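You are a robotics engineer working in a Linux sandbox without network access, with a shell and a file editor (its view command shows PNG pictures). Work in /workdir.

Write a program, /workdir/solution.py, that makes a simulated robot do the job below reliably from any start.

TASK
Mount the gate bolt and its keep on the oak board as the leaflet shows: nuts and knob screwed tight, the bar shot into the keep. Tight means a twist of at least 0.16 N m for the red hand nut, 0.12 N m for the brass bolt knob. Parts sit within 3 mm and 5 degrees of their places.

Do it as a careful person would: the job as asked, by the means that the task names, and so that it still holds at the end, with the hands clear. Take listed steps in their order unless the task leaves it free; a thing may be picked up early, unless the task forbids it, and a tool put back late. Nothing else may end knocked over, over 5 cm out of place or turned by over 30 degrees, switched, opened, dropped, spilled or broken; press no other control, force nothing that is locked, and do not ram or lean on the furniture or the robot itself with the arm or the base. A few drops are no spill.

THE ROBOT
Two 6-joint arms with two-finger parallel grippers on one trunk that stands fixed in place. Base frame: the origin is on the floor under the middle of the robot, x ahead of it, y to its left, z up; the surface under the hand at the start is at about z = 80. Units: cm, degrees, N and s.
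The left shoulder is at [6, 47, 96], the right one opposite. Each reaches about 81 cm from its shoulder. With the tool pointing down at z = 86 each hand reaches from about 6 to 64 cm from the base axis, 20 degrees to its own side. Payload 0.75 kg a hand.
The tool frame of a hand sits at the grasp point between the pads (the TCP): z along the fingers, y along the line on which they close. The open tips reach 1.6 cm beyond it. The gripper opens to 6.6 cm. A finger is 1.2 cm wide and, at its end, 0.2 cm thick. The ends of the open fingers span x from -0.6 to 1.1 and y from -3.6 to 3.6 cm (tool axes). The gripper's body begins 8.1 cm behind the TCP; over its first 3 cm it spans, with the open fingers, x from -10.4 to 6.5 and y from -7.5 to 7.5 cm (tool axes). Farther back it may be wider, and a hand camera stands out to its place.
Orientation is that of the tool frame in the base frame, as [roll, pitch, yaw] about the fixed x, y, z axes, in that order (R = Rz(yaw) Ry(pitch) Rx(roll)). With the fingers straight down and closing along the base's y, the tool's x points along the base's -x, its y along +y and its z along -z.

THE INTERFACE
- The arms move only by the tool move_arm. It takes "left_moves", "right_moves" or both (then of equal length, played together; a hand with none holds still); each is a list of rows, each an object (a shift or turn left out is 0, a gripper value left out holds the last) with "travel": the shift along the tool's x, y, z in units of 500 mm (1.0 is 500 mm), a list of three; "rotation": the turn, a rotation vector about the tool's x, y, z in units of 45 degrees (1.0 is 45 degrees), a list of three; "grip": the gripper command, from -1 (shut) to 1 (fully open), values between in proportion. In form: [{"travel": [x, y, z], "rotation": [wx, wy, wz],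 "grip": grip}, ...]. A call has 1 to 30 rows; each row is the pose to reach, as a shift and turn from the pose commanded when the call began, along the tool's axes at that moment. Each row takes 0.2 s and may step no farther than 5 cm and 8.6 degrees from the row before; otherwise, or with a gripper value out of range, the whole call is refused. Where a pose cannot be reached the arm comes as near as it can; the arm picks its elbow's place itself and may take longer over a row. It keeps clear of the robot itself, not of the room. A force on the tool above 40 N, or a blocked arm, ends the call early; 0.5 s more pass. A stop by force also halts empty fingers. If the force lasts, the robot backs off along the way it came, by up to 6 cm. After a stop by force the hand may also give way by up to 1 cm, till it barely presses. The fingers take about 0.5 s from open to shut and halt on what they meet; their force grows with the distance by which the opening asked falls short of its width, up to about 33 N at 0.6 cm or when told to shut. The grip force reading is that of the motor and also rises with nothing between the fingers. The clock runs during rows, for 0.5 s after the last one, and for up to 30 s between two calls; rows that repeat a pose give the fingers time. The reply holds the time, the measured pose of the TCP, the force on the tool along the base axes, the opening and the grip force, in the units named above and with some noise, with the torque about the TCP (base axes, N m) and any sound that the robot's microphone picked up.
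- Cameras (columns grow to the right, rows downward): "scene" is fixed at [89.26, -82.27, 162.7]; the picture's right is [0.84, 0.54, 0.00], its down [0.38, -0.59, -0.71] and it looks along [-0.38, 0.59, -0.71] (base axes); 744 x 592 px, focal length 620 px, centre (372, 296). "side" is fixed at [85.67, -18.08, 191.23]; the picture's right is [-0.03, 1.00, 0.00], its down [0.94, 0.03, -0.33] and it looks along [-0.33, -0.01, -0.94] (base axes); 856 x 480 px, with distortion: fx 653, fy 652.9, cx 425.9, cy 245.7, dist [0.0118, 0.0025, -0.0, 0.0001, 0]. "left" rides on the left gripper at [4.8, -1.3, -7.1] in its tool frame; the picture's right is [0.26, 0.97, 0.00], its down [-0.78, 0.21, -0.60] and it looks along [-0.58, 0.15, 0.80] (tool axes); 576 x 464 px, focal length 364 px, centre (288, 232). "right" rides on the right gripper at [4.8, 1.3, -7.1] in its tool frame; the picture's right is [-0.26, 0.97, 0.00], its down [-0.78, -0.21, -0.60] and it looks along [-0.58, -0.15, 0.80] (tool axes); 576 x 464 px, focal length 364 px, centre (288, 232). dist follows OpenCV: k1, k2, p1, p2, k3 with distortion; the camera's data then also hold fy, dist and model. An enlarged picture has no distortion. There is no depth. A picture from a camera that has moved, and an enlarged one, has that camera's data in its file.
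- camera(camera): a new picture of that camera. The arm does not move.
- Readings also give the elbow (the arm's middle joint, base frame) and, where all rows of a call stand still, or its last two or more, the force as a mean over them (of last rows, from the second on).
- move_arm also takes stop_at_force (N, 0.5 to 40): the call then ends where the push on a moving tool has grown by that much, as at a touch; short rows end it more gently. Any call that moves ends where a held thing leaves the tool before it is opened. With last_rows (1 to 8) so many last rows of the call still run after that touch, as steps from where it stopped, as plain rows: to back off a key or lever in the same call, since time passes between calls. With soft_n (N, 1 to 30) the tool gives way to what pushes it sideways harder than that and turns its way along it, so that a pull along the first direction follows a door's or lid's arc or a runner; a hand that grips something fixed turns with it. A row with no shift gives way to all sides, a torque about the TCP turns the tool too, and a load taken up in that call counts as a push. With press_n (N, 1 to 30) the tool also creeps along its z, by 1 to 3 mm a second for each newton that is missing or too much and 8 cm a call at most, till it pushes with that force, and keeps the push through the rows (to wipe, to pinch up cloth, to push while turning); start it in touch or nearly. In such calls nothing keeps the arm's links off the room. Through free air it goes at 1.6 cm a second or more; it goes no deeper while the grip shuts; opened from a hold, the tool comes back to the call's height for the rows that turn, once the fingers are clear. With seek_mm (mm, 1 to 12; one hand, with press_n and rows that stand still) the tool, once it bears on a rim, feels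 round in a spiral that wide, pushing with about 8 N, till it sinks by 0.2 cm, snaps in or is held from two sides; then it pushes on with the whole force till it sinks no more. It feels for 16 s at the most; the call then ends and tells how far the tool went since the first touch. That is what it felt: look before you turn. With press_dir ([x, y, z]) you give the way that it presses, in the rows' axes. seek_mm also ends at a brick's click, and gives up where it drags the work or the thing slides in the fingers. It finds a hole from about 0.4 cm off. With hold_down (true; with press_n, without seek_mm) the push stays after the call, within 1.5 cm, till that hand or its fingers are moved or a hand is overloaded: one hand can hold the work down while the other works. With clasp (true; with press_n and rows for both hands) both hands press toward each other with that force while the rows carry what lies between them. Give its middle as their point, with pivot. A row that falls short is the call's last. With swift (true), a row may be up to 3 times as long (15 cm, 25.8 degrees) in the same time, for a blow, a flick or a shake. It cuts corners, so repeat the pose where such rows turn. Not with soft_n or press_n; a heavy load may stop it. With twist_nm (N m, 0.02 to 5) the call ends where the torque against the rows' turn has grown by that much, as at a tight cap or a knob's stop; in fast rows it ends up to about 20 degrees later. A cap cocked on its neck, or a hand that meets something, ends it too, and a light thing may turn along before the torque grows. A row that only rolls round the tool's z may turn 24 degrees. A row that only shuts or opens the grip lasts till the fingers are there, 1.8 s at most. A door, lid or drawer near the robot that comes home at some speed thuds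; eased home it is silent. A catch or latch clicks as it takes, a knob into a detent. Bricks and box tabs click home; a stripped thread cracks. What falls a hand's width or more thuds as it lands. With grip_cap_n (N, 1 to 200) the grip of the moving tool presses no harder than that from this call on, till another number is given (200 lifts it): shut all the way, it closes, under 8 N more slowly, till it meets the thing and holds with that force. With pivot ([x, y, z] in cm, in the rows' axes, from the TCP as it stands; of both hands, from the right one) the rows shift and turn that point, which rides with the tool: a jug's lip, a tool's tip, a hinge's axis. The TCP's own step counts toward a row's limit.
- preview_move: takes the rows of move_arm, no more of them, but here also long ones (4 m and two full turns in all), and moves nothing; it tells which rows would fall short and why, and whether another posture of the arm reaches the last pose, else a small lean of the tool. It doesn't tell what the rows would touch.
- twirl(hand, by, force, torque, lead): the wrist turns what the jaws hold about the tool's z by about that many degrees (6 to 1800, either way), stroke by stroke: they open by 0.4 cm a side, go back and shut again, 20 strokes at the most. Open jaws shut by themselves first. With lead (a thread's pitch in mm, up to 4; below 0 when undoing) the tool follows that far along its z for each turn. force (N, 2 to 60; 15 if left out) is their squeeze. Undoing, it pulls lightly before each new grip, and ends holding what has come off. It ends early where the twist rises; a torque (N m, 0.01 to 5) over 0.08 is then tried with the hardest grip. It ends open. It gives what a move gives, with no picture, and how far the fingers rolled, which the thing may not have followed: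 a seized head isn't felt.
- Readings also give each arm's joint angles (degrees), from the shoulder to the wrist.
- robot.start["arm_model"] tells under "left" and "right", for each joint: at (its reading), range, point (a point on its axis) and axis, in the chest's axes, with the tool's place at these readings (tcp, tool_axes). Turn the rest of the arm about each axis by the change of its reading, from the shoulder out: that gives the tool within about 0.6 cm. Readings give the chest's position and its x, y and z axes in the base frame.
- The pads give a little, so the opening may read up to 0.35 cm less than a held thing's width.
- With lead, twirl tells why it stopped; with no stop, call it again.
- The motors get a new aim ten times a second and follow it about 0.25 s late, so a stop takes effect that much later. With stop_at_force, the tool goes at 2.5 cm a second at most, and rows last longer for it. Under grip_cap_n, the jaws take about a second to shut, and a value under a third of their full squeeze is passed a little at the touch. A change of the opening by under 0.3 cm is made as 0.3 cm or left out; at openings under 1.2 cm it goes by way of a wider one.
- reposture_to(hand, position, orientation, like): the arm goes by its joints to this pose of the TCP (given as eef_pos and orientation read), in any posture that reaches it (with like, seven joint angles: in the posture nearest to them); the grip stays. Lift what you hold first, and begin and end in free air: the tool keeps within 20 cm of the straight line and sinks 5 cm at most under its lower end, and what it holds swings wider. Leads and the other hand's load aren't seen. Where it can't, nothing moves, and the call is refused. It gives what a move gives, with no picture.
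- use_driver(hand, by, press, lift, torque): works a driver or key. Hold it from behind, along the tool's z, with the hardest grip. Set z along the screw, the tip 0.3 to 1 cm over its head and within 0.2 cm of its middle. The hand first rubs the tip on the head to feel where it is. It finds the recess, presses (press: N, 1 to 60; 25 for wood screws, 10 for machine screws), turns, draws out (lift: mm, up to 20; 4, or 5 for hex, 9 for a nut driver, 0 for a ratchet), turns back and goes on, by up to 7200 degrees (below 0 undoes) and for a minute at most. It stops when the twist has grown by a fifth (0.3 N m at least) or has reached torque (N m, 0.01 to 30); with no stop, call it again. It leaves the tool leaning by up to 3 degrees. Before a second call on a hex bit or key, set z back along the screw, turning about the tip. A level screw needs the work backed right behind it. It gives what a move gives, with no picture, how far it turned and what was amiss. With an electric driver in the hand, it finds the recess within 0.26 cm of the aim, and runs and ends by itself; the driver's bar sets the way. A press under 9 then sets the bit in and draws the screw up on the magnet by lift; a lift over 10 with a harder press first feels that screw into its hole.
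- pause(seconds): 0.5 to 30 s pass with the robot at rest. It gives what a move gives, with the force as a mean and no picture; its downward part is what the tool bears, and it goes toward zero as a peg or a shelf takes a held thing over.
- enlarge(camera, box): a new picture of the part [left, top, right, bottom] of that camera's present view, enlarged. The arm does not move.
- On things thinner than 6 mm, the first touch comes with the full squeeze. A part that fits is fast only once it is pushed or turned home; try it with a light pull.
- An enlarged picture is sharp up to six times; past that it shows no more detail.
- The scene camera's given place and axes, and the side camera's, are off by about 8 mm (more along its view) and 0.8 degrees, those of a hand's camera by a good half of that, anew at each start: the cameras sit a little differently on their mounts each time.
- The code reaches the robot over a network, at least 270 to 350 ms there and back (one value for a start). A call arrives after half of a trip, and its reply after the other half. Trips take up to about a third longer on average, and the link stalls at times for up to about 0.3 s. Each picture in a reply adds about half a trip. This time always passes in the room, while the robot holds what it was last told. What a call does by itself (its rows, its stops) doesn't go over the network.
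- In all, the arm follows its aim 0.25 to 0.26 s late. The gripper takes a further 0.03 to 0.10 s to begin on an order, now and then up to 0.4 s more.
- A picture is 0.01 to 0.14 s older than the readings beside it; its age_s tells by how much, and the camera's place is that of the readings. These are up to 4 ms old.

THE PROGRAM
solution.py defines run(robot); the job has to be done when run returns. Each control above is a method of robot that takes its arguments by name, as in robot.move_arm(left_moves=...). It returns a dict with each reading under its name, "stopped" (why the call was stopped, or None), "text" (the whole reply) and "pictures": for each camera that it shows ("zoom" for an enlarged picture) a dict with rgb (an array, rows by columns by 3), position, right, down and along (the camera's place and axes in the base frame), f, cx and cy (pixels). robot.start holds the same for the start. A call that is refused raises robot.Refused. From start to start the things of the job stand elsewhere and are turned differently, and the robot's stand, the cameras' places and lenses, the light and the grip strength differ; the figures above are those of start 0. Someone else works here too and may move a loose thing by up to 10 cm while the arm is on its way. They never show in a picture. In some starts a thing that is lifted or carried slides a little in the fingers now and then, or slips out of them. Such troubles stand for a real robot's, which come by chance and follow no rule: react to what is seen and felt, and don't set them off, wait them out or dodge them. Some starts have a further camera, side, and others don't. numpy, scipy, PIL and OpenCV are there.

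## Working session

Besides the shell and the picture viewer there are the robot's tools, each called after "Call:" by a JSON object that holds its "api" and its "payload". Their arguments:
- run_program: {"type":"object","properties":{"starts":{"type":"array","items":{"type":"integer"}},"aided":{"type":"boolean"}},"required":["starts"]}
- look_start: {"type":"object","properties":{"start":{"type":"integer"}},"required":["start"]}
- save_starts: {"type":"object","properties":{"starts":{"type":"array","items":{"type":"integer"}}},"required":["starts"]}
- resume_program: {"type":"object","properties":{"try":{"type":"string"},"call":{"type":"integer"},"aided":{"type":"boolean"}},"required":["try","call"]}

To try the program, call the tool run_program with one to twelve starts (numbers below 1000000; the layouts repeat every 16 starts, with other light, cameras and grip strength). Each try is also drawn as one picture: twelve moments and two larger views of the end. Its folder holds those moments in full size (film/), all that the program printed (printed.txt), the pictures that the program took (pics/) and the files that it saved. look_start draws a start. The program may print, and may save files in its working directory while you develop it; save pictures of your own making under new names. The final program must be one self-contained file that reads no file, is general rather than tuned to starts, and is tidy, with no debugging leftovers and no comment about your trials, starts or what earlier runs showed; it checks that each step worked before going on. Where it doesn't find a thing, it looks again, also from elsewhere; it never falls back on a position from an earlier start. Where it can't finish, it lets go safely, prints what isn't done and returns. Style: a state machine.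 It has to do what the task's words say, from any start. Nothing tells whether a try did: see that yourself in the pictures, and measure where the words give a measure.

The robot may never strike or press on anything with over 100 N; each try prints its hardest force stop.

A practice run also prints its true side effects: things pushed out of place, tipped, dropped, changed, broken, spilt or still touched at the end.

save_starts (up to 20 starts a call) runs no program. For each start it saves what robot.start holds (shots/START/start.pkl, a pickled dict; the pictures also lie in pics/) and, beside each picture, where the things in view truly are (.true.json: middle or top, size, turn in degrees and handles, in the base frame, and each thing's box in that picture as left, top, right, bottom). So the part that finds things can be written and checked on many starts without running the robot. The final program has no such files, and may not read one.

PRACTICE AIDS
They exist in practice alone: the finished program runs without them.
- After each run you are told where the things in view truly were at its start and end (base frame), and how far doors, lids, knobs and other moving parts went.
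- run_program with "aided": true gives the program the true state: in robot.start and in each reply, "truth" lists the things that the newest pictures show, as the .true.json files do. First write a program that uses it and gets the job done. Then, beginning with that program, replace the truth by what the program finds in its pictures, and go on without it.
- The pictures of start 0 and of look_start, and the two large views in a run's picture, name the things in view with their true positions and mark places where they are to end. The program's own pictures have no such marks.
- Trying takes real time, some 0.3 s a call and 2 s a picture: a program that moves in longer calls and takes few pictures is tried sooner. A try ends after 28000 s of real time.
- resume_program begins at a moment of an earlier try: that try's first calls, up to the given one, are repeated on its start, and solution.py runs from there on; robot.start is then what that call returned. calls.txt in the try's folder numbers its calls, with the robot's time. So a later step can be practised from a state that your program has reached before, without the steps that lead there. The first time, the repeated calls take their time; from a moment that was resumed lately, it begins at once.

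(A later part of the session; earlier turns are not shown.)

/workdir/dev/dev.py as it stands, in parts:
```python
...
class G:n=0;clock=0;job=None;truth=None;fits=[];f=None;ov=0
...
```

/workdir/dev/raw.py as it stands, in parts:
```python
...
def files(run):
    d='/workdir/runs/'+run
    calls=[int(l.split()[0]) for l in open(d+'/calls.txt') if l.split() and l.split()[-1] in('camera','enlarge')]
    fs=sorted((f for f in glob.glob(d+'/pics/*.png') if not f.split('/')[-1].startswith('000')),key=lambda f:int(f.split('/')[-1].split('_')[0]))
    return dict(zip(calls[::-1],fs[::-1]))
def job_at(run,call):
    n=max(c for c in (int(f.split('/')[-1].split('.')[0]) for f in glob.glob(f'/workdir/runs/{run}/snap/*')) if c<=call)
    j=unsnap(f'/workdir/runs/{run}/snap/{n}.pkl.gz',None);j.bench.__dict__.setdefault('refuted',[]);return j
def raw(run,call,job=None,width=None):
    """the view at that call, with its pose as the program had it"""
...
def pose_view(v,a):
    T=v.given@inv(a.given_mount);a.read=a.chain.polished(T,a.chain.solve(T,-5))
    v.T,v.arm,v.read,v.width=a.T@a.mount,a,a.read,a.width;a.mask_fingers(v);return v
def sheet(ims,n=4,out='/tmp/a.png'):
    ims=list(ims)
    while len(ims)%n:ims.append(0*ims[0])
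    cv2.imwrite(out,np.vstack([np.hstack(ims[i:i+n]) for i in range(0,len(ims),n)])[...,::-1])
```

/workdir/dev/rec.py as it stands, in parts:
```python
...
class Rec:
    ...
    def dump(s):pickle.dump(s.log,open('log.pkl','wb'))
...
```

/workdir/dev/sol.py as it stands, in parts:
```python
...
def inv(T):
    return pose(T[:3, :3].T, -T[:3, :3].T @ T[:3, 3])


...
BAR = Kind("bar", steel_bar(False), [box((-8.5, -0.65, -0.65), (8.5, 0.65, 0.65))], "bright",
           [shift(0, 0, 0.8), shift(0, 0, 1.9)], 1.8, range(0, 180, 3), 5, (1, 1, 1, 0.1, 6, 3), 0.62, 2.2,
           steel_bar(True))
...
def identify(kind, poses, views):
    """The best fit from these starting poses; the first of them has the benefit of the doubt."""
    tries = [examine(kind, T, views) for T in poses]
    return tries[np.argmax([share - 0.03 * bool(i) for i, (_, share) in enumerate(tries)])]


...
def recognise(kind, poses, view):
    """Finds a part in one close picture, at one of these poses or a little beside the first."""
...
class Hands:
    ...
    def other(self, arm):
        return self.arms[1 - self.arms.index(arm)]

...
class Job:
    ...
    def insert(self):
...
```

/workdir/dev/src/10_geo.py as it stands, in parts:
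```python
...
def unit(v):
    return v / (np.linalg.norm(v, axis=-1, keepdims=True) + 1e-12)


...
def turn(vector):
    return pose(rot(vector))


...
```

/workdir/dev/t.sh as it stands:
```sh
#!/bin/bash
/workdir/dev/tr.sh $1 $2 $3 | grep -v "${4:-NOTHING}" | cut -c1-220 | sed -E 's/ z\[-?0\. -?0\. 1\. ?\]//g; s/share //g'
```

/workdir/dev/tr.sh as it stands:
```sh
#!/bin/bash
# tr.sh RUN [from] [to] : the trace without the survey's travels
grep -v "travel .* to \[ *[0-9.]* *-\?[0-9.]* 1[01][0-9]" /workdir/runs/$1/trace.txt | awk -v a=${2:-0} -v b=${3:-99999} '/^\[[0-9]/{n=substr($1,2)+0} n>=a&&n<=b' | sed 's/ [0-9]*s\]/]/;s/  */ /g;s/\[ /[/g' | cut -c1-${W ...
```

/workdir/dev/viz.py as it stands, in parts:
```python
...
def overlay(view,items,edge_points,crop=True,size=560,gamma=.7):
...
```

View /tmp/b.png

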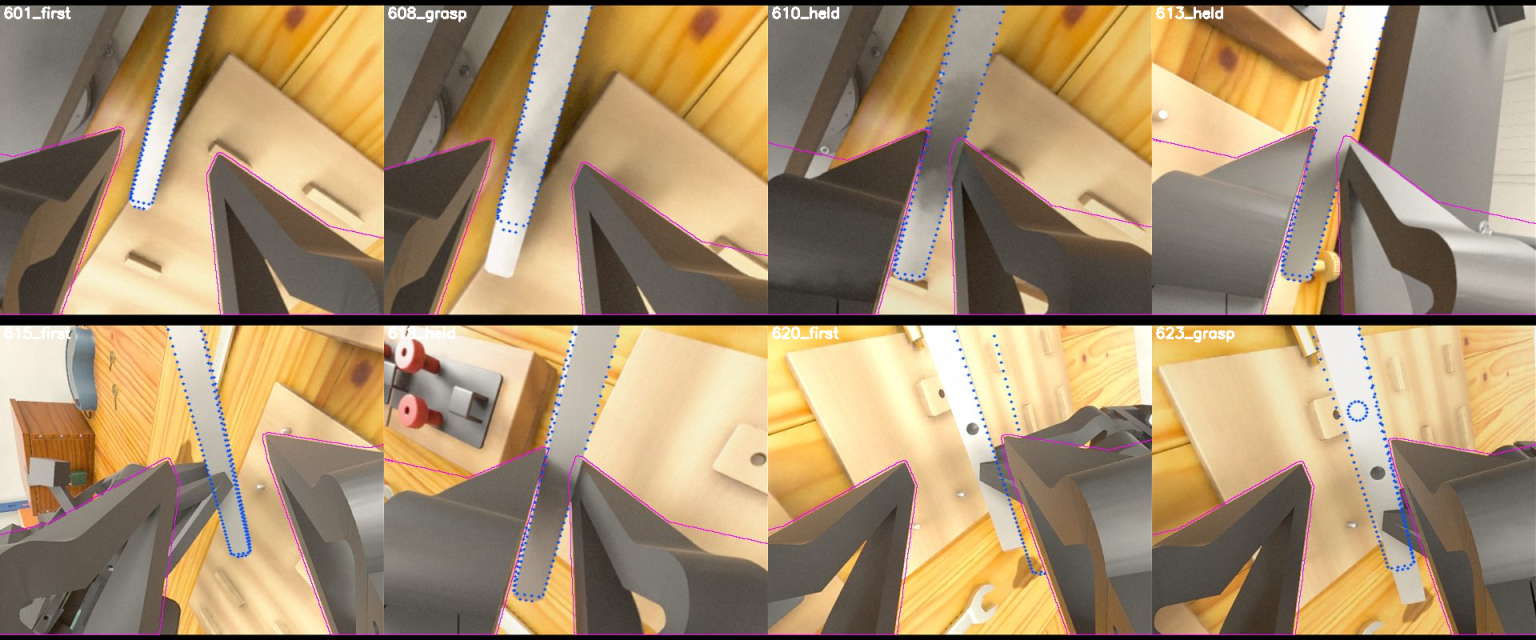

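View /tmp/a.png

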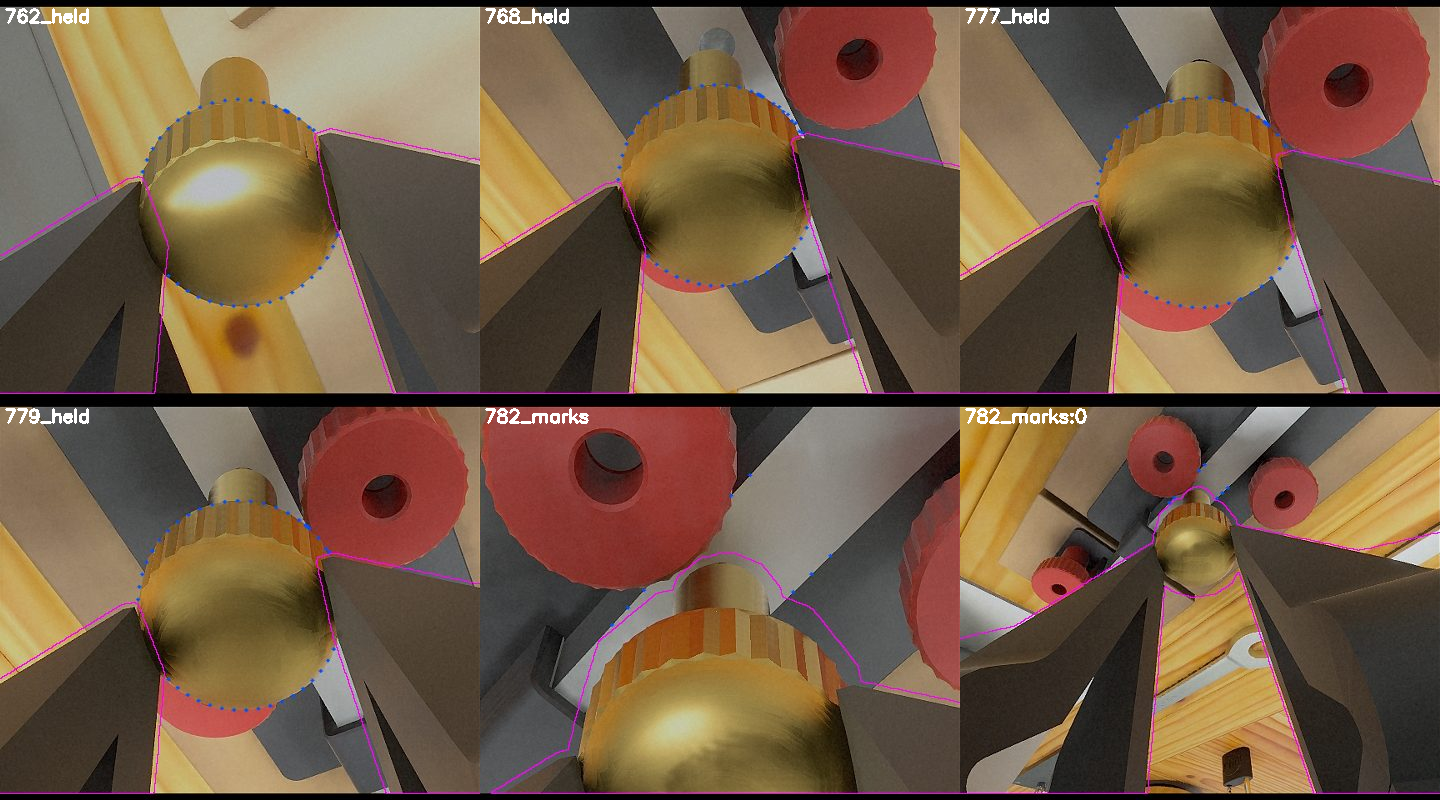

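```bash
cd /workdir; cat dev/src/60_plan.py
```

```text
# ---------------------------------------------------------------- grips, and the leaflet's steps

MOUNT, GIVE, CARRY = "mount", "give", "carry"


@dataclass(eq=False)
class Grip:
    T: np.ndarray  # the tool's pose in the part's frame
    width: float
    opening: float
    use: str  # to mount the part, to give it to the other hand, or only to carry it elsewhere
    cost: float


def grips(use, tips, approach, closing, width, opening, cost=0.0, leans=(0, 10, 20, 28, 36), slant=0):
    """Grips with the fingertips at a point, leaning either way about the line on which they close.
    With a slant they meet the part's faces askew, and tip it as they shut."""
    R = np.stack([np.cross(closing, approach), closing, approach], 1)
    return [Grip(pose(R, tips) @ shift(0, 0, -0.3 * np.sin(np.radians(abs(lean))) - width * abs(slant) / 120)
                 @ turn(askew * X) @ turn(lean * Y) @ shift(-PAD), width, opening, use, cost + (lean / 20) ** 2)
            for lean in sorted({sign * lean for lean in leans for sign in (-1, 1)}) for askew in {-slant, slant}]


FAR = 0, 10, 20, 28, 36, 45
GRIPS = {
    PLATE: grips(MOUNT, (-4.7, 0, 0.6), -Z, Y, 1.94, 3.6, 0.3)
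    + grips(MOUNT, (0, 0, -0.1), -Z, Y, 5.8, 6.6, 1.2, (0, 10, 20))
    + [grip for x in (-4.7, 4.7) for use, slant in ((GIVE, 0), (CARRY, 12))
       for grip in grips(use, (x, 0, 0.6), -Z, Y, 1.94, 3.8, 0.4 + slant / 6, FAR, slant)]
    + [grip for x in (-5, 5) for grip in grips(CARRY, (x, 0, 1.0), -Z, X, 2.0, 3.8, 6, FAR[2:], 8)],
    KEEP: grips(MOUNT, (0, 0, 1.1), -Z, Y, 1.94, 3.8) + grips(CARRY, (0, 0, 0.8), -Z, Y, 1.94, 3.8, 1.5, FAR, 12)
    + grips(CARRY, (0, 0, -0.05), -Z, X, 3.0, 4.6, 2.0) + grips(CARRY, (0, 0, 1.0), -Z, X, 2.0, 3.8, 6, FAR[2:], 8),
    NUT: grips(MOUNT, (0, 0, 2.1), -Z, Y, 2.38, 4.0, leans=(0,))
    + grips(CARRY, (0, 0, 1.9), -Z, Y, 2.38, 4.0, 0.3, FAR[1:])
    + grips(GIVE, (0.4, 0, 0.7), X, Y, 1.3, 3.0, 0, FAR) + grips(GIVE, (0, 0, 1.0), Z, Y, 1.3, 3.0, 0, FAR),
    KNOB: grips(MOUNT, (0, 0, 3.45), -Z, Y, 2.5, 4.1, leans=(7,))[:1]  # leaning so that the camera sees the shank
    + grips(GIVE, (0.4, 0, 1.7), X, Y, 1.1, 3.0, 0, FAR) + grips(GIVE, (0, 0, 2.0), Z, Y, 1.1, 3.0, 1.0),
    BAR: grips(MOUNT, (-1.2, 0, -0.3), -Z, Y, 1.3, 3.2)
    + [grip for x in (-2.2, 2.2) for approach, closing in ((Y, Z), (-Y, Z), (Z, Y))
       for grip in grips(GIVE, x * X + 0.35 * approach, approach, closing, 1.3, 3.2, leans=(0, 14, 28))]
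    + [grip for x in (-4, 0, 4) for approach, closing in ((Y, Z), (-Y, Z), (Z, Y), (-Z, Y))
       for opening, cost, leans, slant in ((3.4, 2 + abs(x) / 2, (0, 20, 34), 12), (2.3, 12, (0, 44), 19))
       for grip in grips(CARRY, x * X + 0.35 * approach, approach, closing, 1.3, opening, cost, leans, slant)],
}
SCREWING = {NUT: GRIPS[NUT][0], KNOB: grips(MOUNT, (0, 0, 3.45), -Z, Y, 2.5, 4.1, leans=(0,))[0]}
BAR_ENDS = grips(CARRY, (-7.6, 0, -0.25), -Z, Y, 1.3, 3.2, leans=(0, 10, 20, 28))
BAR_NUDGES = grips(CARRY, (-9.7, 0, -0.3), -Z, Y, 0.0, 0.0, leans=(0, 10, 20, 28))
ROUND = NUT, KNOB


def spins(kind):
    """The turns that leave a part looking the same."""
    return [turn(a * Z) for a in range(0, 360, 20)] if kind in ROUND else ABOUT


def levelled(kind, T):
    """A round part's pose, put quite upright if it nearly is, or else with its y level."""
    axis = T[:3, 2]
    if kind not in ROUND:
        return T
    if abs(axis[2]) > 0.97:
        about = shift(0, 0, 2.3)
        return pose(swing(axis, Z * np.sign(axis[2])) @ T[:3, :3], apply(T, about[:3, 3])) @ inv(about)
    y = unit(np.cross(Z, axis))
    T = pose(np.stack([np.cross(y, axis), y, axis], 1), T[:3, 3])
    return shift(0, 0, max(0.0, TABLE - 0.3 - corners(kind.boxes, T)[:, 2].min())) @ T


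def alike(kind, T, known):
    """Of the poses in which a part looks as it does at T, the one nearest to a known pose."""
    if kind in ROUND:
        return pose(swing(known[:3, 2], T[:3, 2]) @ known[:3, :3], T[:3, 3])
    return max((T @ spin for spin in ABOUT), key=lambda A: A[:3, 0] @ known[:3, 0])


def gripped(kind, T):
    """A part's pose in the tool's frame once the fingers have squared and centred it."""
    if kind in ROUND:
        R = swing(T[:3, 2], unit(T[:3, 2] * [1, 0, 1]))
    else:
        axis = max(T[:3, :3].T, key=lambda a: abs(a[1]))
        R = swing(axis, Y * np.sign(axis[1]))
    T = shift(PAD) @ pose(R) @ shift(-PAD) @ T
    return shift(0, -T[1, 3], 0) @ T


@dataclass(eq=False)
class Step:
    name: str
    kind: Kind
    place: np.ndarray  # on the oak board
    entry: float = 0.0  # how high over its place the part first meets the studs, or the hole
    thread: float = 0.0  # how much of that is screwed
    torque: float = 0.0

    @property
    def way(self):
        """The poses on the oak board through which the hand takes the part without letting go."""
        if self.kind is BAR:
            return [shift(x, 0, BAR_Z) for x in (BAR_START, BAR_BALANCED)]
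        return [self.place @ shift(0, 0, self.thread)]


BAR_X, BAR_Z, BAR_START, BAR_BALANCED, REAR_GUIDE, PITCH = 0.0, 0.95, -17.25, -9.45, PLATE_X - 6, 0.1
GATES = np.array([REAR_GUIDE, PLATE_X + 4, KEEP_X - 1]) - 8.5  # where the bar's middle is as its nose meets a guide
STEPS = [Step("bolt plate", PLATE, shift(PLATE_X, 0, 0), STUD_TOP), Step("keep", KEEP, shift(KEEP_X, 0, 0), STUD_TOP),
         *(Step(f"nut {i + 1}", NUT, shift(*xy, SHEET), 0.9, 0.7, 0.28) for i, xy in enumerate(STUDS)),
         Step("bar", BAR, shift(BAR_X, 0, BAR_Z)), Step("knob", KNOB, shift(BAR_X, 0, BAR_Z - 0.05), 0.72, 0.62, 0.22)]


# ---------------------------------------------------------------- planning

HOVER = 6.0
FINE = tuple(np.r_[0:3:0.2, 3:6:0.6])


class Room:
    """The table, the robot's stand, boxes on the table and, as balls, the other arm."""

    def __init__(self, boxes, balls=None):
        boxes = [box((-200, -200, 0), (200, 200, TABLE)), box((-50, -60, 0), (18.8, 60, 83.5)), *boxes]
        self.inverse = np.array([inv(middle)[:3] for middle, _ in boxes])
        self.half, self.balls = np.array([half for _, half in boxes]), balls

    def gaps(self, balls):
        d = np.abs(self.inverse @ np.c_[balls[:, :3], np.ones(len(balls))].T) - self.half[..., None]
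        d = np.linalg.norm(np.maximum(d, 0), axis=1) + np.minimum(d.max(1), 0)
        gaps = d.min(0) - balls[:, 3]
        return gaps if self.balls is None else np.minimum(gaps, apart(balls, self.balls))


def leeway(gaps, balls, T):
    """The least share of the gap that a hand at T should keep; the fingertips may all but touch."""
    back = (apply(T, PAD) - balls[:, :3]) @ T[:3, 2]
    slack = np.maximum(0.5 - 0.2 * back, 0)
    return ((gaps + slack) / (np.clip(0.2 + 0.16 * back, 0.2, 2.5) + slack)).min()


def crowding(share):
    return 12 * max(0.0, 1 - share) ** 2 if share > 0.1 else np.inf


def stretch(arm, T):
    """What it costs in reach to have the tool at a pose, or at each of many."""
    wrist = T[..., :3, :3] @ arm.chain.wrist + T[..., :3, 3]
    spare = arm.chain.length - np.linalg.norm(wrist - arm.chain.shoulder, axis=-1)
    return np.where(spare > 0.7, (np.maximum(8 - spare, 0) / 3) ** 2, np.inf)


def strain(arm, T, opening, room, back=HOVER):
    """What it costs to work with the tool at a pose, coming from behind it and going off upwards."""
    cost = stretch(arm, T)
    joints = [arm.chain.solve(A, margin) if np.isfinite(cost) else None
              for A, margin in ((T, 7), (T @ shift(0, 0, -back), 3), (shift(0, 0, back / 2) @ T, 3))]
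    if any(q is None for q in joints) or np.ptp(joints, axis=0).max() > 45:
        return np.inf
    balls = [arm.bulk(q, opening) for q in joints[:2]]
    share = min(leeway(room.gaps(b), b, T) for b in balls)
    return cost + crowding(share) + (joints[0][5] / 170) ** 4 + 3 * (1 - ramp(joints[0][4], 20, 45))


def cheapest(bounds, exact, limit=150):
    """The least of exact(i), a cost with what goes with it; bounds[i] is known not to exceed that cost."""
    best = np.inf, None
    for i in np.argsort(bounds)[:limit]:
        if bounds[i] >= best[0] - 0.05:
            break
        best = min(best, exact(i), key=lambda found: found[0])
    return best


def from_over(T):
    """Whether a tool pose suits a thing that lies on the table."""
    return T[2, 2] < -0.62 and abs(T[2, 1]) < 0.36


@dataclass(eq=False)
class Pick:
    arm: Arm
    thing: Thing
    spin: np.ndarray
    grip: Grip
    cost: float = 0.0
    spot: np.ndarray = None  # where the part is to be set down again, if it can't go on in this grip

    @property
    def T(self):
        return self.spin @ self.grip.T


class Planner:
    """Chooses how the part for one step gets into a hand that can mount it."""

    RELAY, HANDOVER = 4.0, 8.0

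    def __init__(self, bench, arms, step):
        self.bench, self.arms, self.step, self.kind = bench, arms, step, step.kind
        self.room = Room(bench.boxes(step.name))
        self.onward = functools.cache(self.onward)

    def mounting(self, arm, G, opening):
        """The cost of mounting a part that is held with the tool at G in its frame, and the part's spin."""
        costs = [np.mean([strain(arm, self.bench.oak.T @ T @ spin @ G, opening, self.room, 4.0) for T in self.step.way])
                 for spin in spins(self.kind)[:1 if self.kind is BAR else None]]
        lean = angle(G[:3, 2], -Z) / (20 if self.kind is BAR else 13)
        return 1.5 * min(costs) + lean ** 2, spins(self.kind)[np.argmin(costs)]

    def farthest(self, arm, G, opening, x):
        """How far on the oak board a hand at G in the bar's frame can take the bar's middle from x."""
        for x in np.arange(x, BAR_X + 0.2, 0.1):
            T = self.bench.oak.T @ shift(x + 0.1, 0, BAR_Z) @ G
            q, balls = arm.chain.solve(T), placed(T, hand_balls(opening, arm.sign, FINE))
            if q is None or self.room.gaps(balls[balls[:, 2] > T[2, 3] - 0.8]).min() < 0.2:
                break
        return min(x, BAR_X)

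    def pushing(self, options, x):
        """The best of these grips, and the arm for it, to move the bar on from x."""
        def cost(arm, grip):
            end = self.farthest(arm, grip.T, grip.width, x)
            way = [self.bench.oak.T @ shift(at, 0, BAR_Z) @ grip.T for at in (x, max(x, end - 0.6))]
            useless = np.inf if end < min(x + 1, BAR_X) else 0
            return useless + grip.cost + BAR_X - end + sum(strain(arm, T, grip.opening, self.room, 4.0) for T in way)

        picks = [Pick(arm, None, np.eye(4), grip, cost(arm, grip)) for arm in self.arms for grip in options]
        return min((pick for pick in picks if np.isfinite(pick.cost)), key=lambda pick: pick.cost, default=None)

    def arc(self, arm, grip):
        """The longest run of spins, in degrees from first to last, through which a hand can screw the part."""
        def roll(spin):
            T = self.bench.oak.T @ self.step.place @ turn(spin * Z) @ grip.T
            q = arm.chain.solve(T, 7)
            balls = None if q is None else arm.bulk(q, grip.opening)
            return q[5] if q is not None and leeway(self.room.gaps(balls), balls, T) > 0.35 else np.nan

        rolls = [roll(-5 * i) for i in range(72)]
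        goes_on = np.diff(rolls + rolls) > 0
        runs = [list(run) for free, run in itertools.groupby(range(len(goes_on)), goes_on.__getitem__) if free]
        run = max(runs, key=len, default=[0])
        return -5 * run[0], -5 * (run[-1] + 1)

    def meeting(self, giver, G, opening):
        """The cost of handing a part over, with the part's pose for that and the taker's spin and grip."""
        taker, = (arm for arm in self.arms if arm is not giver)
        giving, takes = placed(G, hand_balls(opening, giver.sign, FINE)), []
        for spin, grip in itertools.product(spins(self.kind), GRIPS[self.kind]):
            if grip.use == MOUNT:
                balls = placed(spin @ grip.T, hand_balls(grip.opening, taker.sign, FINE))
                cost = crowding(leeway(apart(balls, giving) - 0.5, balls, spin @ grip.T))
                if np.isfinite(cost):
                    takes.append(Pick(taker, None, spin, grip, cost + grip.cost + self.onward(taker, grip)))
        if not takes:
            return np.inf, None
        x = max(self.bench.front + 8, 34)
        hands = np.array([shift(x, y, TABLE + 11) @ turn(bearing * Z) @ turn(-giver.sign * lean * X)
                          @ pointing_down((0, 0, 0), roll) for y in (-4, 4) for bearing in (-25, 0, 25)
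                          for lean in (25, 35, 45, 55, 65, 75) for roll in range(0, 360, 15)])
        parts = hands @ inv(G)
        taking = parts[:, None] @ np.array([take.T for take in takes])
        extra = 3 * (1 + hands[:, None, 2, 2]) ** 2 + 3 * (1 + taking[..., 2, 2]) ** 2 + [t.cost for t in takes]

        def exact(index):
            i, j = np.unravel_index(index, extra.shape)
            cost = strain(giver, hands[i], opening, self.room)
            cost += strain(taker, taking[i, j], takes[j].grip.opening, self.room) if np.isfinite(cost) else 0
            return cost + extra[i, j], (parts[i], takes[j])

        return cheapest((extra + stretch(giver, hands)[:, None] + stretch(taker, taking)).ravel(), exact)

    def onward(self, arm, grip):
        """The cost of all that follows once that arm has the part in that grip."""
        if grip.use == MOUNT:
            return self.mounting(arm, grip.T, grip.opening)[0]
        return self.HANDOVER + self.meeting(arm, grip.T, grip.opening)[0] if grip.use == GIVE else np.inf

    def picks(self, thing):
        """All ways of taking a part as it lies, wherever that may be."""
        lying = self.kind in ROUND and abs(thing.T[2, 2]) < 0.97
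        turns = [(turn(a * Z), abs(a) / 10) for a in (0, -18, 18)] if lying else [(T, 0) for T in spins(self.kind)]
        return [Pick(arm, thing, spin, grip, grip.cost + cost) for spin, cost in turns for grip in GRIPS[self.kind]
                if from_over(thing.T @ spin @ grip.T) for arm in self.arms]

    def best_of(self, picks, T, room):
        """The cheapest of these picks on a part at the pose T."""
        def exact(i):
            return picks[i].cost + strain(picks[i].arm, T @ picks[i].T, picks[i].grip.opening, room), picks[i]

        return cheapest([pick.cost + stretch(pick.arm, T @ pick.T) for pick in picks], exact, 40)

    def spots(self, thing):
        """Poses in which a part can be set down much as it lies, each with a cost for uneven ground."""
        T, bench = thing.T, self.bench
        up = max((sign * axis for axis in T[:3, :3].T for sign in (-1, 1)), key=lambda axis: axis[2])
        R = T[:3, :3] if self.kind in ROUND else swing(up, Z) @ T[:3, :3]
        P = corners(self.kind.boxes, pose(R))
        rest = pose(R, -np.r_[(P.min(0) + P.max(0))[:2] / 2, P[:, 2].min()])
        ground, poses, costs = bench.ground(thing), [], []
        firm = np.minimum(ground, 0.9)  # the stands on the parts board are too small to bear anything steadily
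        for yaw in range(0, 360, 20):
            outline = footprint(self.kind.boxes, turn(yaw * Z) @ rest, 2) > 0.1
            wider = cv2.dilate(outline.astype("u1"), np.ones((3, 3)))
            high, low = cv2.dilate(ground, wider), cv2.erode(firm, wider)
            if self.kind in (PLATE, BAR):
                xy = (np.indices(outline.shape).T - len(outline) // 2) @ (rot(yaw * Z) @ R)[:2, :2]
                quarters = [outline & (a * xy[..., 0] > 1.5) & (b * xy[..., 1] > (1.5 if self.kind is PLATE else -9))
                            for a in (-1, 1) for b in (-1, 1)]
                low = np.min([cv2.dilate(firm, quarter.astype("u1")) for quarter in quarters], 0)
            free = (high < 4) & (high - low < (1.0 if self.kind in (PLATE, BAR) else 0.1))
            free[1::2] = free[:, 1::2] = False
            places = np.tile(turn(yaw * Z) @ rest, (free.sum(), 1, 1))
            places[:, :3, 3] += bench.grid[free] + high[free, None] * Z
            poses.append(places)
            costs.append(4 * (high - low)[free] + 2 * ramp(bench.front - bench.grid[free, 0], -10, -3))
        return np.concatenate(poses), np.concatenate(costs), Thing(self.kind, rest)

    def relay(self, thing, firsts, room, onward=True):
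        """The cheapest of these picks together with a spot for the part, from which it can go on if that is asked."""
        poses, costs, resting = self.spots(thing)
        costs = costs + 0.02 * np.linalg.norm(poses[:, :3, 3] - thing.T[:3, 3], axis=1)
        legs = [firsts, self.with_onward(self.picks(resting))] if onward else [firsts]
        bounds = costs + sum(np.min([p.cost + stretch(p.arm, poses @ p.T) for p in picks] or np.inf, 0)
                             for picks in legs)

        def exact(i):
            found = [self.best_of(picks, poses[i], room) for picks in legs]
            return costs[i] + sum(cost for cost, _ in found), found[0][1] and replace(found[0][1], spot=poses[i])

        return cheapest(bounds, exact)

    def with_onward(self, picks):
        picks = [replace(pick, cost=pick.cost + self.onward(pick.arm, pick.grip)) for pick in picks]
        return [pick for pick in picks if np.isfinite(pick.cost)]

    def fetch(self, things):
        """The best pick among these parts, or None."""
        best, options = (np.inf, None), []
        for thing in things:
            room = Room(self.bench.boxes(thing))
            picks = [replace(p, cost=p.cost + strain(p.arm, thing.T @ p.T, p.grip.opening, room))
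                     for p in self.picks(thing)]
            picks = sorted((pick for pick in picks if np.isfinite(pick.cost)), key=lambda pick: pick.cost)
            best = min([best] + [(pick.cost, pick) for pick in self.with_onward(picks)], key=lambda f: f[0])
            options += [(thing, picks[:30], room)] if picks else []
        for thing, picks, room in options:
            if picks[0].cost + self.RELAY < best[0]:
                cost, pick = self.relay(thing, picks, room)
                best = min(best, (cost + self.RELAY, pick), key=lambda f: f[0])
        return best[1] and replace(best[1], cost=best[0])
```

```bash
cd /workdir; cat dev/raw.py dev/bardata.py dev/viz.py
```

```text
import sys;sys.path.insert(0,'/workdir/dev')
import glob,json,functools
from dev import *
@functools.cache
def files(run):
    d='/workdir/runs/'+run
    calls=[int(l.split()[0]) for l in open(d+'/calls.txt') if l.split() and l.split()[-1] in('camera','enlarge')]
    fs=sorted((f for f in glob.glob(d+'/pics/*.png') if not f.split('/')[-1].startswith('000')),key=lambda f:int(f.split('/')[-1].split('_')[0]))
    return dict(zip(calls[::-1],fs[::-1]))
def job_at(run,call):
    n=max(c for c in (int(f.split('/')[-1].split('.')[0]) for f in glob.glob(f'/workdir/runs/{run}/snap/*')) if c<=call)
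    j=unsnap(f'/workdir/runs/{run}/snap/{n}.pkl.gz',None);j.bench.__dict__.setdefault('refuted',[]);return j
def raw(run,call,job=None,width=None):
    """the view at that call, with its pose as the program had it"""
    f=files(run)[call];p=json.load(open(f[:-4]+'.json'));p['rgb']=cv2.imread(f)[...,::-1].copy();v=View(p)
    job=job or job_at(run,call)
    for l in open(f'/workdir/runs/{run}/moves.txt'):
        if int(l.split()[0])<call:
            job.hands.arms[l.split()[2]=='l'].width=float(l.split(' w')[1].split()[0])
    best=None
    for a in job.hands.arms:
        T=v.given@inv(a.given_mount);q=a.chain.solve(T,-5)
        if q is not None and (best is None or abs(q[0]-45)<best[0]):best=(abs(q[0]-45),a,a.chain.polished(T,q))
    if best is None:return v
    return v
def pose_view(v,a):
    T=v.given@inv(a.given_mount);a.read=a.chain.polished(T,a.chain.solve(T,-5))
    v.T,v.arm,v.read,v.width=a.T@a.mount,a,a.read,a.width;a.mask_fingers(v);return v
def sheet(ims,n=4,out='/tmp/a.png'):
    ims=list(ims)
    while len(ims)%n:ims.append(0*ims[0])
    cv2.imwrite(out,np.vstack([np.hstack(ims[i:i+n]) for i in range(0,len(ims),n)])[...,::-1])
"""collects hand pictures of the bar with the pose the program expected"""
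import sys;sys.path.insert(0,'/workdir/dev')
from raw import *
import re
out=[]
for r in sorted(glob.glob('runs/03[4-9]_*')+glob.glob('runs/04*')):
    run=r[5:]
    if not os.path.exists(r+'/trace.txt'):continue
    L=open(r+'/trace.txt').read().split('\n');F=files(run)
    st=[(int(m[1]),m[2]) for l in L if (m:=re.match(r'\[(\d+) .*===== (\w+) bar',l))]
    for (n,s),(n2,_) in zip(st,st[1:]+[(st[-1][0]+30,0)] if st else []):
        if s not in('PICK','HAND_OVER','INSERT'):continue
        try:j=job_at(run,n)
        except Exception as e:print(run,n,repr(e));continue
        pics=sorted(c for c in F if n<c<=n2)
        def V(c,a):
            v=pose_view(raw(run,c,j),a);v.arm=None;v.colours={};return v
        a=j.arm
        try:
            if s=='PICK':
                vs=[V(c,a) for c in pics[:3]];d=dict(T=j.choice.thing.T,views=vs[:2],pick=j.choice.T)
            elif s=='HAND_OVER':
                b=j.hands.other(a);v0=V(pics[0],a);G0=a.T;v1=V(pics[1],b);d=dict(T=G0@a.held.T,held=a.held.T,tool=G0,views=[v0,v1],more=[(c,) for c in pics[2:]])
            else:
                v0=V(pics[2],a);d=dict(T=a.load,held=a.held.T,tool=a.T,views=[v0])
            out.append(dict(run=run,n=n,state=s,pics=pics,mount=a.mount,side=a.side,**d))
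        except Exception as e:print(run,n,s,repr(e))
pickle.dump(out,open('/tmp/bardata.pkl','wb'))
import collections;print(collections.Counter(d['state'] for d in out))
import numpy as np,cv2
def overlay(view,items,edge_points,crop=True,size=560,gamma=.7):
    pts=[edge_points(s,T,view) for s,T in items]
    uv=np.vstack([p[1] for p in pts]);kind=np.concatenate([p[3] for p in pts])
    if crop and len(uv):
        c=(uv.min(0)+uv.max(0))/2;h=(uv.max(0)-uv.min(0)).max()/2*1.12+6
    else: c=view.size/2;h=view.size.max()/2
    k=size/2/h
    M=np.array([[k,0,size/2-k*c[0]],[0,k,size/2-k*c[1]]])
    im=cv2.warpAffine((255*(view.rgb/255.)**gamma).astype('u1'),M,(size,size),flags=cv2.INTER_CUBIC)
    if view.covered is not None:
        m=cv2.warpAffine(view.covered.astype('u1'),M,(size,size));im[cv2.morphologyEx(m,cv2.MORPH_GRADIENT,np.ones((2,2)))>0]=(255,0,255)
    for p,kd in zip(uv,kind):
        q=M@[*p,1];cv2.circle(im,(int(q[0]*16),int(q[1]*16)),20,(0,255,0) if kd else (0,80,255),-1,cv2.LINE_AA,4)
    return im
def label(im,t):
    cv2.putText(im,t,(3,16),0,.5,(0,0,0),3);cv2.putText(im,t,(3,16),0,.5,(255,255,255),1);return im
```

```bash
cd /workdir; cat > /tmp/t2.py <<'E'
import sys;sys.path.insert(0,'/workdir/dev')
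from raw import *
import dev
dev.log=lambda *a:None
sol.identify=dev.IDF
G.fits=None
run='039_start73';j=job_at(run,610);a=j.arm;b=j.hands.other(a)
print(sorted(c for c in files(run) if c>605))
v0=pose_view(raw(run,618,j),a);T=a.T@a.held.T
v=pose_view(raw(run,620,j),b);v2=pose_view(raw(run,623,j),b)
T=max((T@turn(r*X) for r in (0,90,180,270)),key=lambda A:A[:3,2]@unit(v.T[:3,3]-A[:3,3]))
pickle.dump((T,[(x.rgb,x.T,x.f,x.c,x.covered) for x in (v,v2)]),open('/tmp/h73.pkl','wb'))
T1,s1=sol.identify(BAR,[T],[v]);T2,s2=recognise(BAR,[T],v)
print(s1,s2,inv(T)@T2)
sheet([overlay(w,[(BAR.detailed,A)],edge_points,crop=False,size=560,gamma=1.3) for w,A in ((v,T),(v,T1),(v,T2),(v2,T),(v2,T1),(v2,T2))],3)
E
python /tmp/t2.py
```

```text
[610, 613, 615, 618, 620, 623]
0.602712817869301 0.6564745323397262 [[ 1.   -0.08 -0.01  0.43]
 [ 0.08  1.   -0.    0.37]
 [ 0.01  0.    1.    0.29]
 [ 0.    0.    0.    1.  ]]
```

View /tmp/a.png

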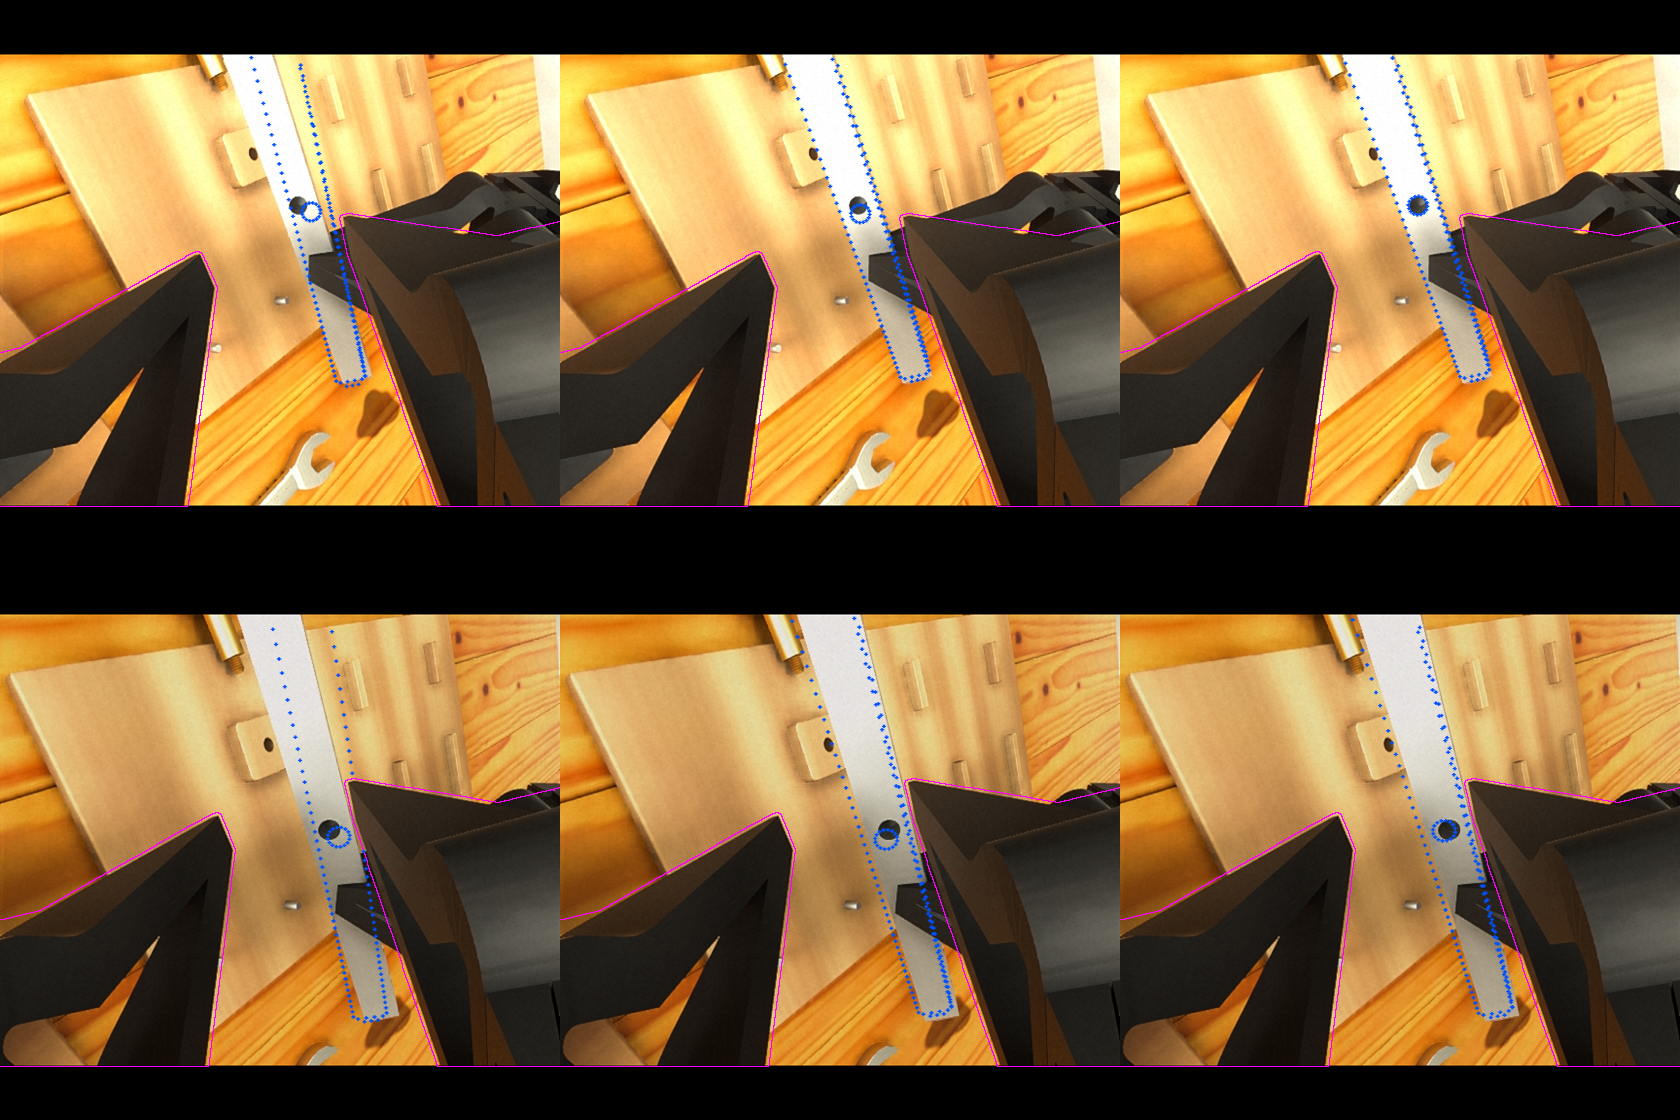

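```bash
cd /workdir; echo 70; dev/t.sh 039_start70 748 775 | cut -c1-190; echo 74; dev/t.sh 039_start74 722 742 | cut -c1-190; echo 72; dev/t.sh 039_start72 48 66 | cut -c1-190;  echo 68; dev/t.sh 039_start68 533 553 | cut -c1-190; grep "^7[5-7][0-9] " runs/039_start70/moves.txt | tail -14 | cut -c1-130
```

```text
70
[748] wind False 325 twist -0.011 q5 160
[748] ===== SCREW nut 3 cpu 102
[753] sight_oak 0.62 d[0.08 -0.14 0.04] [0.89 0.1 -0.59] [45.34 -15.29 83.72] yaw-88.5
[753] refit nut 3 0.73 d[0.01 0. 0.03] [-0.45 -0.02 -0. ] [6.79 -2.1 0.42] z[-0.02 0.02 1. ] yaw-0.0
[756] close_in miss [0.06 -0.1 0.08 -0.12 -0.08 -0.04] w2.29
[758] wind False 325 twist 0.090 q5 162
[758] ===== SCREW nut 3 cpu 103
[763] sight_oak 0.63 d[0.1 -0.18 0.04] [1.06 -0.16 -0.88] [45.19 -15.4 83.72] yaw-89.5
[763] refit nut 3 0.76 d[0.03 -0.02 -0.02] [-0.31 -0.22 0. ] [6.82 -2.13 0.31] z[-0.03 0.02 1. ] yaw-0.0
[765] close_in miss [-0.08 -0.08 0.05 0.11 0.15 0.02] w2.29
[766] STOP stopped in row 22 (right hand): the torque grew by the amount asked; the commanded pose is now the measured one
[766] wind True 330 twist -0.047 q5 -2
[766] ===== TIGHTEN nut 3 cpu 105
[771] sight_oak 0.60 d[-1.13 -1.81 0.07] [1.04 0.76 5.22] [44.58 -13.21 83.78] z[-0.02 -0.01 1. ] yaw-93.2
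[771] refit nut 3 0.83 d[-0.05 0.05 0.06] [-0.11 -0.24 0. ] [6.77 -2.07 0.36] z[-0.03 0.02 1. ] yaw-0.0
[772] settle 0.062 miss [0.06 0. -0.01 -0.02 0.14 -0.04]
[774] close_in miss [-0.06 -0.08 0.05 -0.23 0.19 0.1 ] w0.0
[774] PRINT nut 3, tighten: the right hand closed to 0.0 cm, not on 2.4 cm
[774] ===== RECOVER nut 3 cpu 113
74
[724] sight_oak 0.62 d[-0. -0.01 -0. ] [-0.07 -0.06 -0.01] [34.99 -17.11 83.44] yaw-91.0
[724] refit nut 3 0.75 d[-0. 0. 0.02] [0.22 0.13 -0. ] [6.76 -2.01 0.39] z[0.03 -0. 1. ] yaw-0.0
[727] close_in miss [-0.05 0.05 -0.11 0.16 0.32 -0.18] w2.24
[728] STOP stopped in row 3 (right hand): the torque grew by the amount asked; the commanded pose is now the measured one
[728] wind True 55 twist -0.150 q5 -46
[728] ===== RESTORE nut 3 cpu 114
[733] sight_oak 0.61 d[0.02 -0. 0.05] [-0.32 -0.08 -0.03] [35.02 -17.07 83.45] yaw-91.2
[733] refit nut 3 0.76 d[0.01 -0.01 0.03] [0.52 -0.05 -0. ] [6.77 -2.02 0.42] z[0.02 -0.01 1. ] yaw-0.0
[735] close_in miss [0.03 -0. 0.08 0.12 -0.25 0.21] w2.27
[736] ===== TIGHTEN nut 3 cpu 115
[741] sight_oak 0.24 d[0.39 0.28 0.68] [-0.61 -1.9 3.02] [35.48 -15.89 83.45] yaw-91.2
[741] PRINT nut 3, tighten: the oak board is not where it was
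[741] ===== RECOVER nut 3 cpu 123
72
[48] measure_joints [181, 215] [array([0.51, 0.25, -0.15, -0.61, 0.62, -0.12]), array([-0.84, -0.27, 0.64, 2.85, -0.46, 3.91])]
[48] survey missed [] oak [49.79 -25.23 83.4 ] z[0. 0.01 1. ] yaw-90.0 
 bolt plate [55.59 22.55 80.65] z[0.17 0.06 0.98] yaw32.1 
 keep [38.87 -16.93 79.84] z[0. -0.02 1. ] yaw44.0 
 nut [53.45 -11.68 79.23] yaw-0.0 
 nut [52.59 10.33 80.44] yaw0.0 
 nut [59.84 -23.04 79.67] yaw-0.0 
 bar [39.17 13.89 81.44] z[-0.07 -0.1 0.99] yaw55.1 
 knob [38.52 -0.3 80.72] z[-0.91 -0.42 0.07] yaw-155.3
[48] ===== PLAN bolt plate cpu 25
[48] fetch left carry cost 10.6 thing [55.59 22.55 80.65] z[0.17 0.06 0.98] yaw32.1 spot [43. -9. 80.9]
[48] ===== PICK bolt plate cpu 27
[49] travel left to [50.34 20.63 89.8 ] lean 14 miss [0.31 0.14 0.91] q [33. 29. 83. -6. 57. 70.]
[50] identify bolt plate 0.79 d[0.23 -0.33 0.02] [-1.75 -0.64 -0.02]
[58] settle 0.089 miss [-0.09 -0.06 0.45 -0.21 -0.2 0.19]
[61] close_in miss [0.04 -0.09 0.32 -0.21 -0.07 -0.13] w1.99
[61] grasp 0.76 d[-0. -0.01 0.01] [-0.1 -0.01 -0.01] w1.99
[63] sight_held 0.80 d[0. 0. 0.07] [0.93 -1.91 -0.26] w1.98 nominal [-3.85 0. 3.67]
[63] ===== RELAY bolt plate cpu 27
[63] travel left to [38.25 -8.32 86.19] lean 18 miss [-13.83 -28.63 -0.18] q [32. 32. 82. -6. 51. 71.]
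[63] PRINT bolt plate, relay: the left arm cannot reach that far
[63] ===== RECOVER bolt plate cpu 27
68
[536] PRINT nut 3: done
[536] ===== PLAN nut 3 cpu 75
[536] fetch left give cost 12.0 thing [30.81 9.24 80.47] z[-1. -0.05 -0. ] yaw93.1 spot None
[536] ===== PICK bar cpu 78
[539] travel left to [30.65 11.86 87.68] lean 1 miss [-0.16 -0.33 0.08] q [54. 21. 98. 0. 61. 148.]
[540] identify bar 0.76 d[0.23 0.51 0.25] [0.06 0.15 -1.42]
[545] settle 0.066 miss [-0.06 0.01 0.09 0.15 0.69 0.11]
[548] close_in miss [-0.21 0.03 -0.37 0.27 0.39 0.01] w1.25
[548] grasp 0.50 d[0.57 -0.12 0. ] [0.02 -0.11 0.46] w1.25
[550] sight_held 0.42 d[0.71 -0.02 0.07] [-0. 0.17 -1.67] w1.25 nominal [2.5 0. 1.63]
[550] PRINT bar, pick: the bar is not seen in the left hand
[550] ===== RECOVER bar cpu 81
759 1406.3 r rows1 p[41.93, -23.24, 87.46] F[4.3, 3.1, -2.0] M[-0.19, 0.13, 0.06] w4.0 f0.0
761 1411.6 r rows17 p[41.93, -23.2, 87.42] F[6.4, 3.9, -1.3] M[0.08, 0.03, -0.06] w4.0 f0.1
764 1416.1 r rows4 p[41.84, -23.16, 87.45] F[3.7, 2.8, -2.2] M[0.04, 0.01, -0.02] w4.0 f0.1
765 1417.7 r rows1 p[41.83, -23.11, 87.45] F[1.8, 1.2, 0.3] M[-0.13, -0.12, 0.04] w2.29 f19.3
766 1425.4 r rows22 p[42.44, -22.76, 87.4] F[-4.0, -1.9, -0.1] M[-0.02, -0.33, -0.05] w2.29 f19.0
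767 1426.7 r rows1 p[42.41, -22.78, 87.41] F[-2.7, -1.4, -0.1] M[0.04, -0.17, 0.02] w4.0 f0.0
769 1430.7 r rows10 p[42.98, -24.0, 87.02] F[2.0, -3.9, 3.8] M[-0.12, 0.1, 0.04] w3.92 f0.0
772 1442.3 r rows9 p[40.65, -20.9, 88.27] F[6.4, 5.5, -1.7] M[-0.19, 0.07, 0.06] w4.0 f0.1
773 1444.4 r rows6 p[40.7, -20.87, 87.49] F[-0.9, -0.4, 4.0] M[-0.1, 0.16, -0.04] w4.0 f0.2
774 1445.7 r rows1 p[40.77, -20.81, 87.41] F[-0.2, -1.0, 1.3] M[0.18, -0.08, -0.04] w0.0 f25.6
775 1447.0 r rows1 p[40.68, -20.89, 87.21] F[-2.3, -2.4, 1.8] M[0.14, -0.13, -0.03] w1.0 f0.3
776 1449.0 r rows6 p[40.72, -21.09, 91.11] F[1.0, 1.0, -5.1] M[0.1, -0.22, 0.0] w1.0 f0.0
777 1450.1 l rows1 p[13.82, 29.82, 113.39] F[0.6, 0.8, -0.1] M[0.01, 0.01, 0.0] w3.66 f0.1
778 1451.8 l rows4 p[13.82, 29.82, 113.39] F[0.0, 0.2, -0.1] M[0.02, 0.02, -0.03] w3.66 f0.1
```

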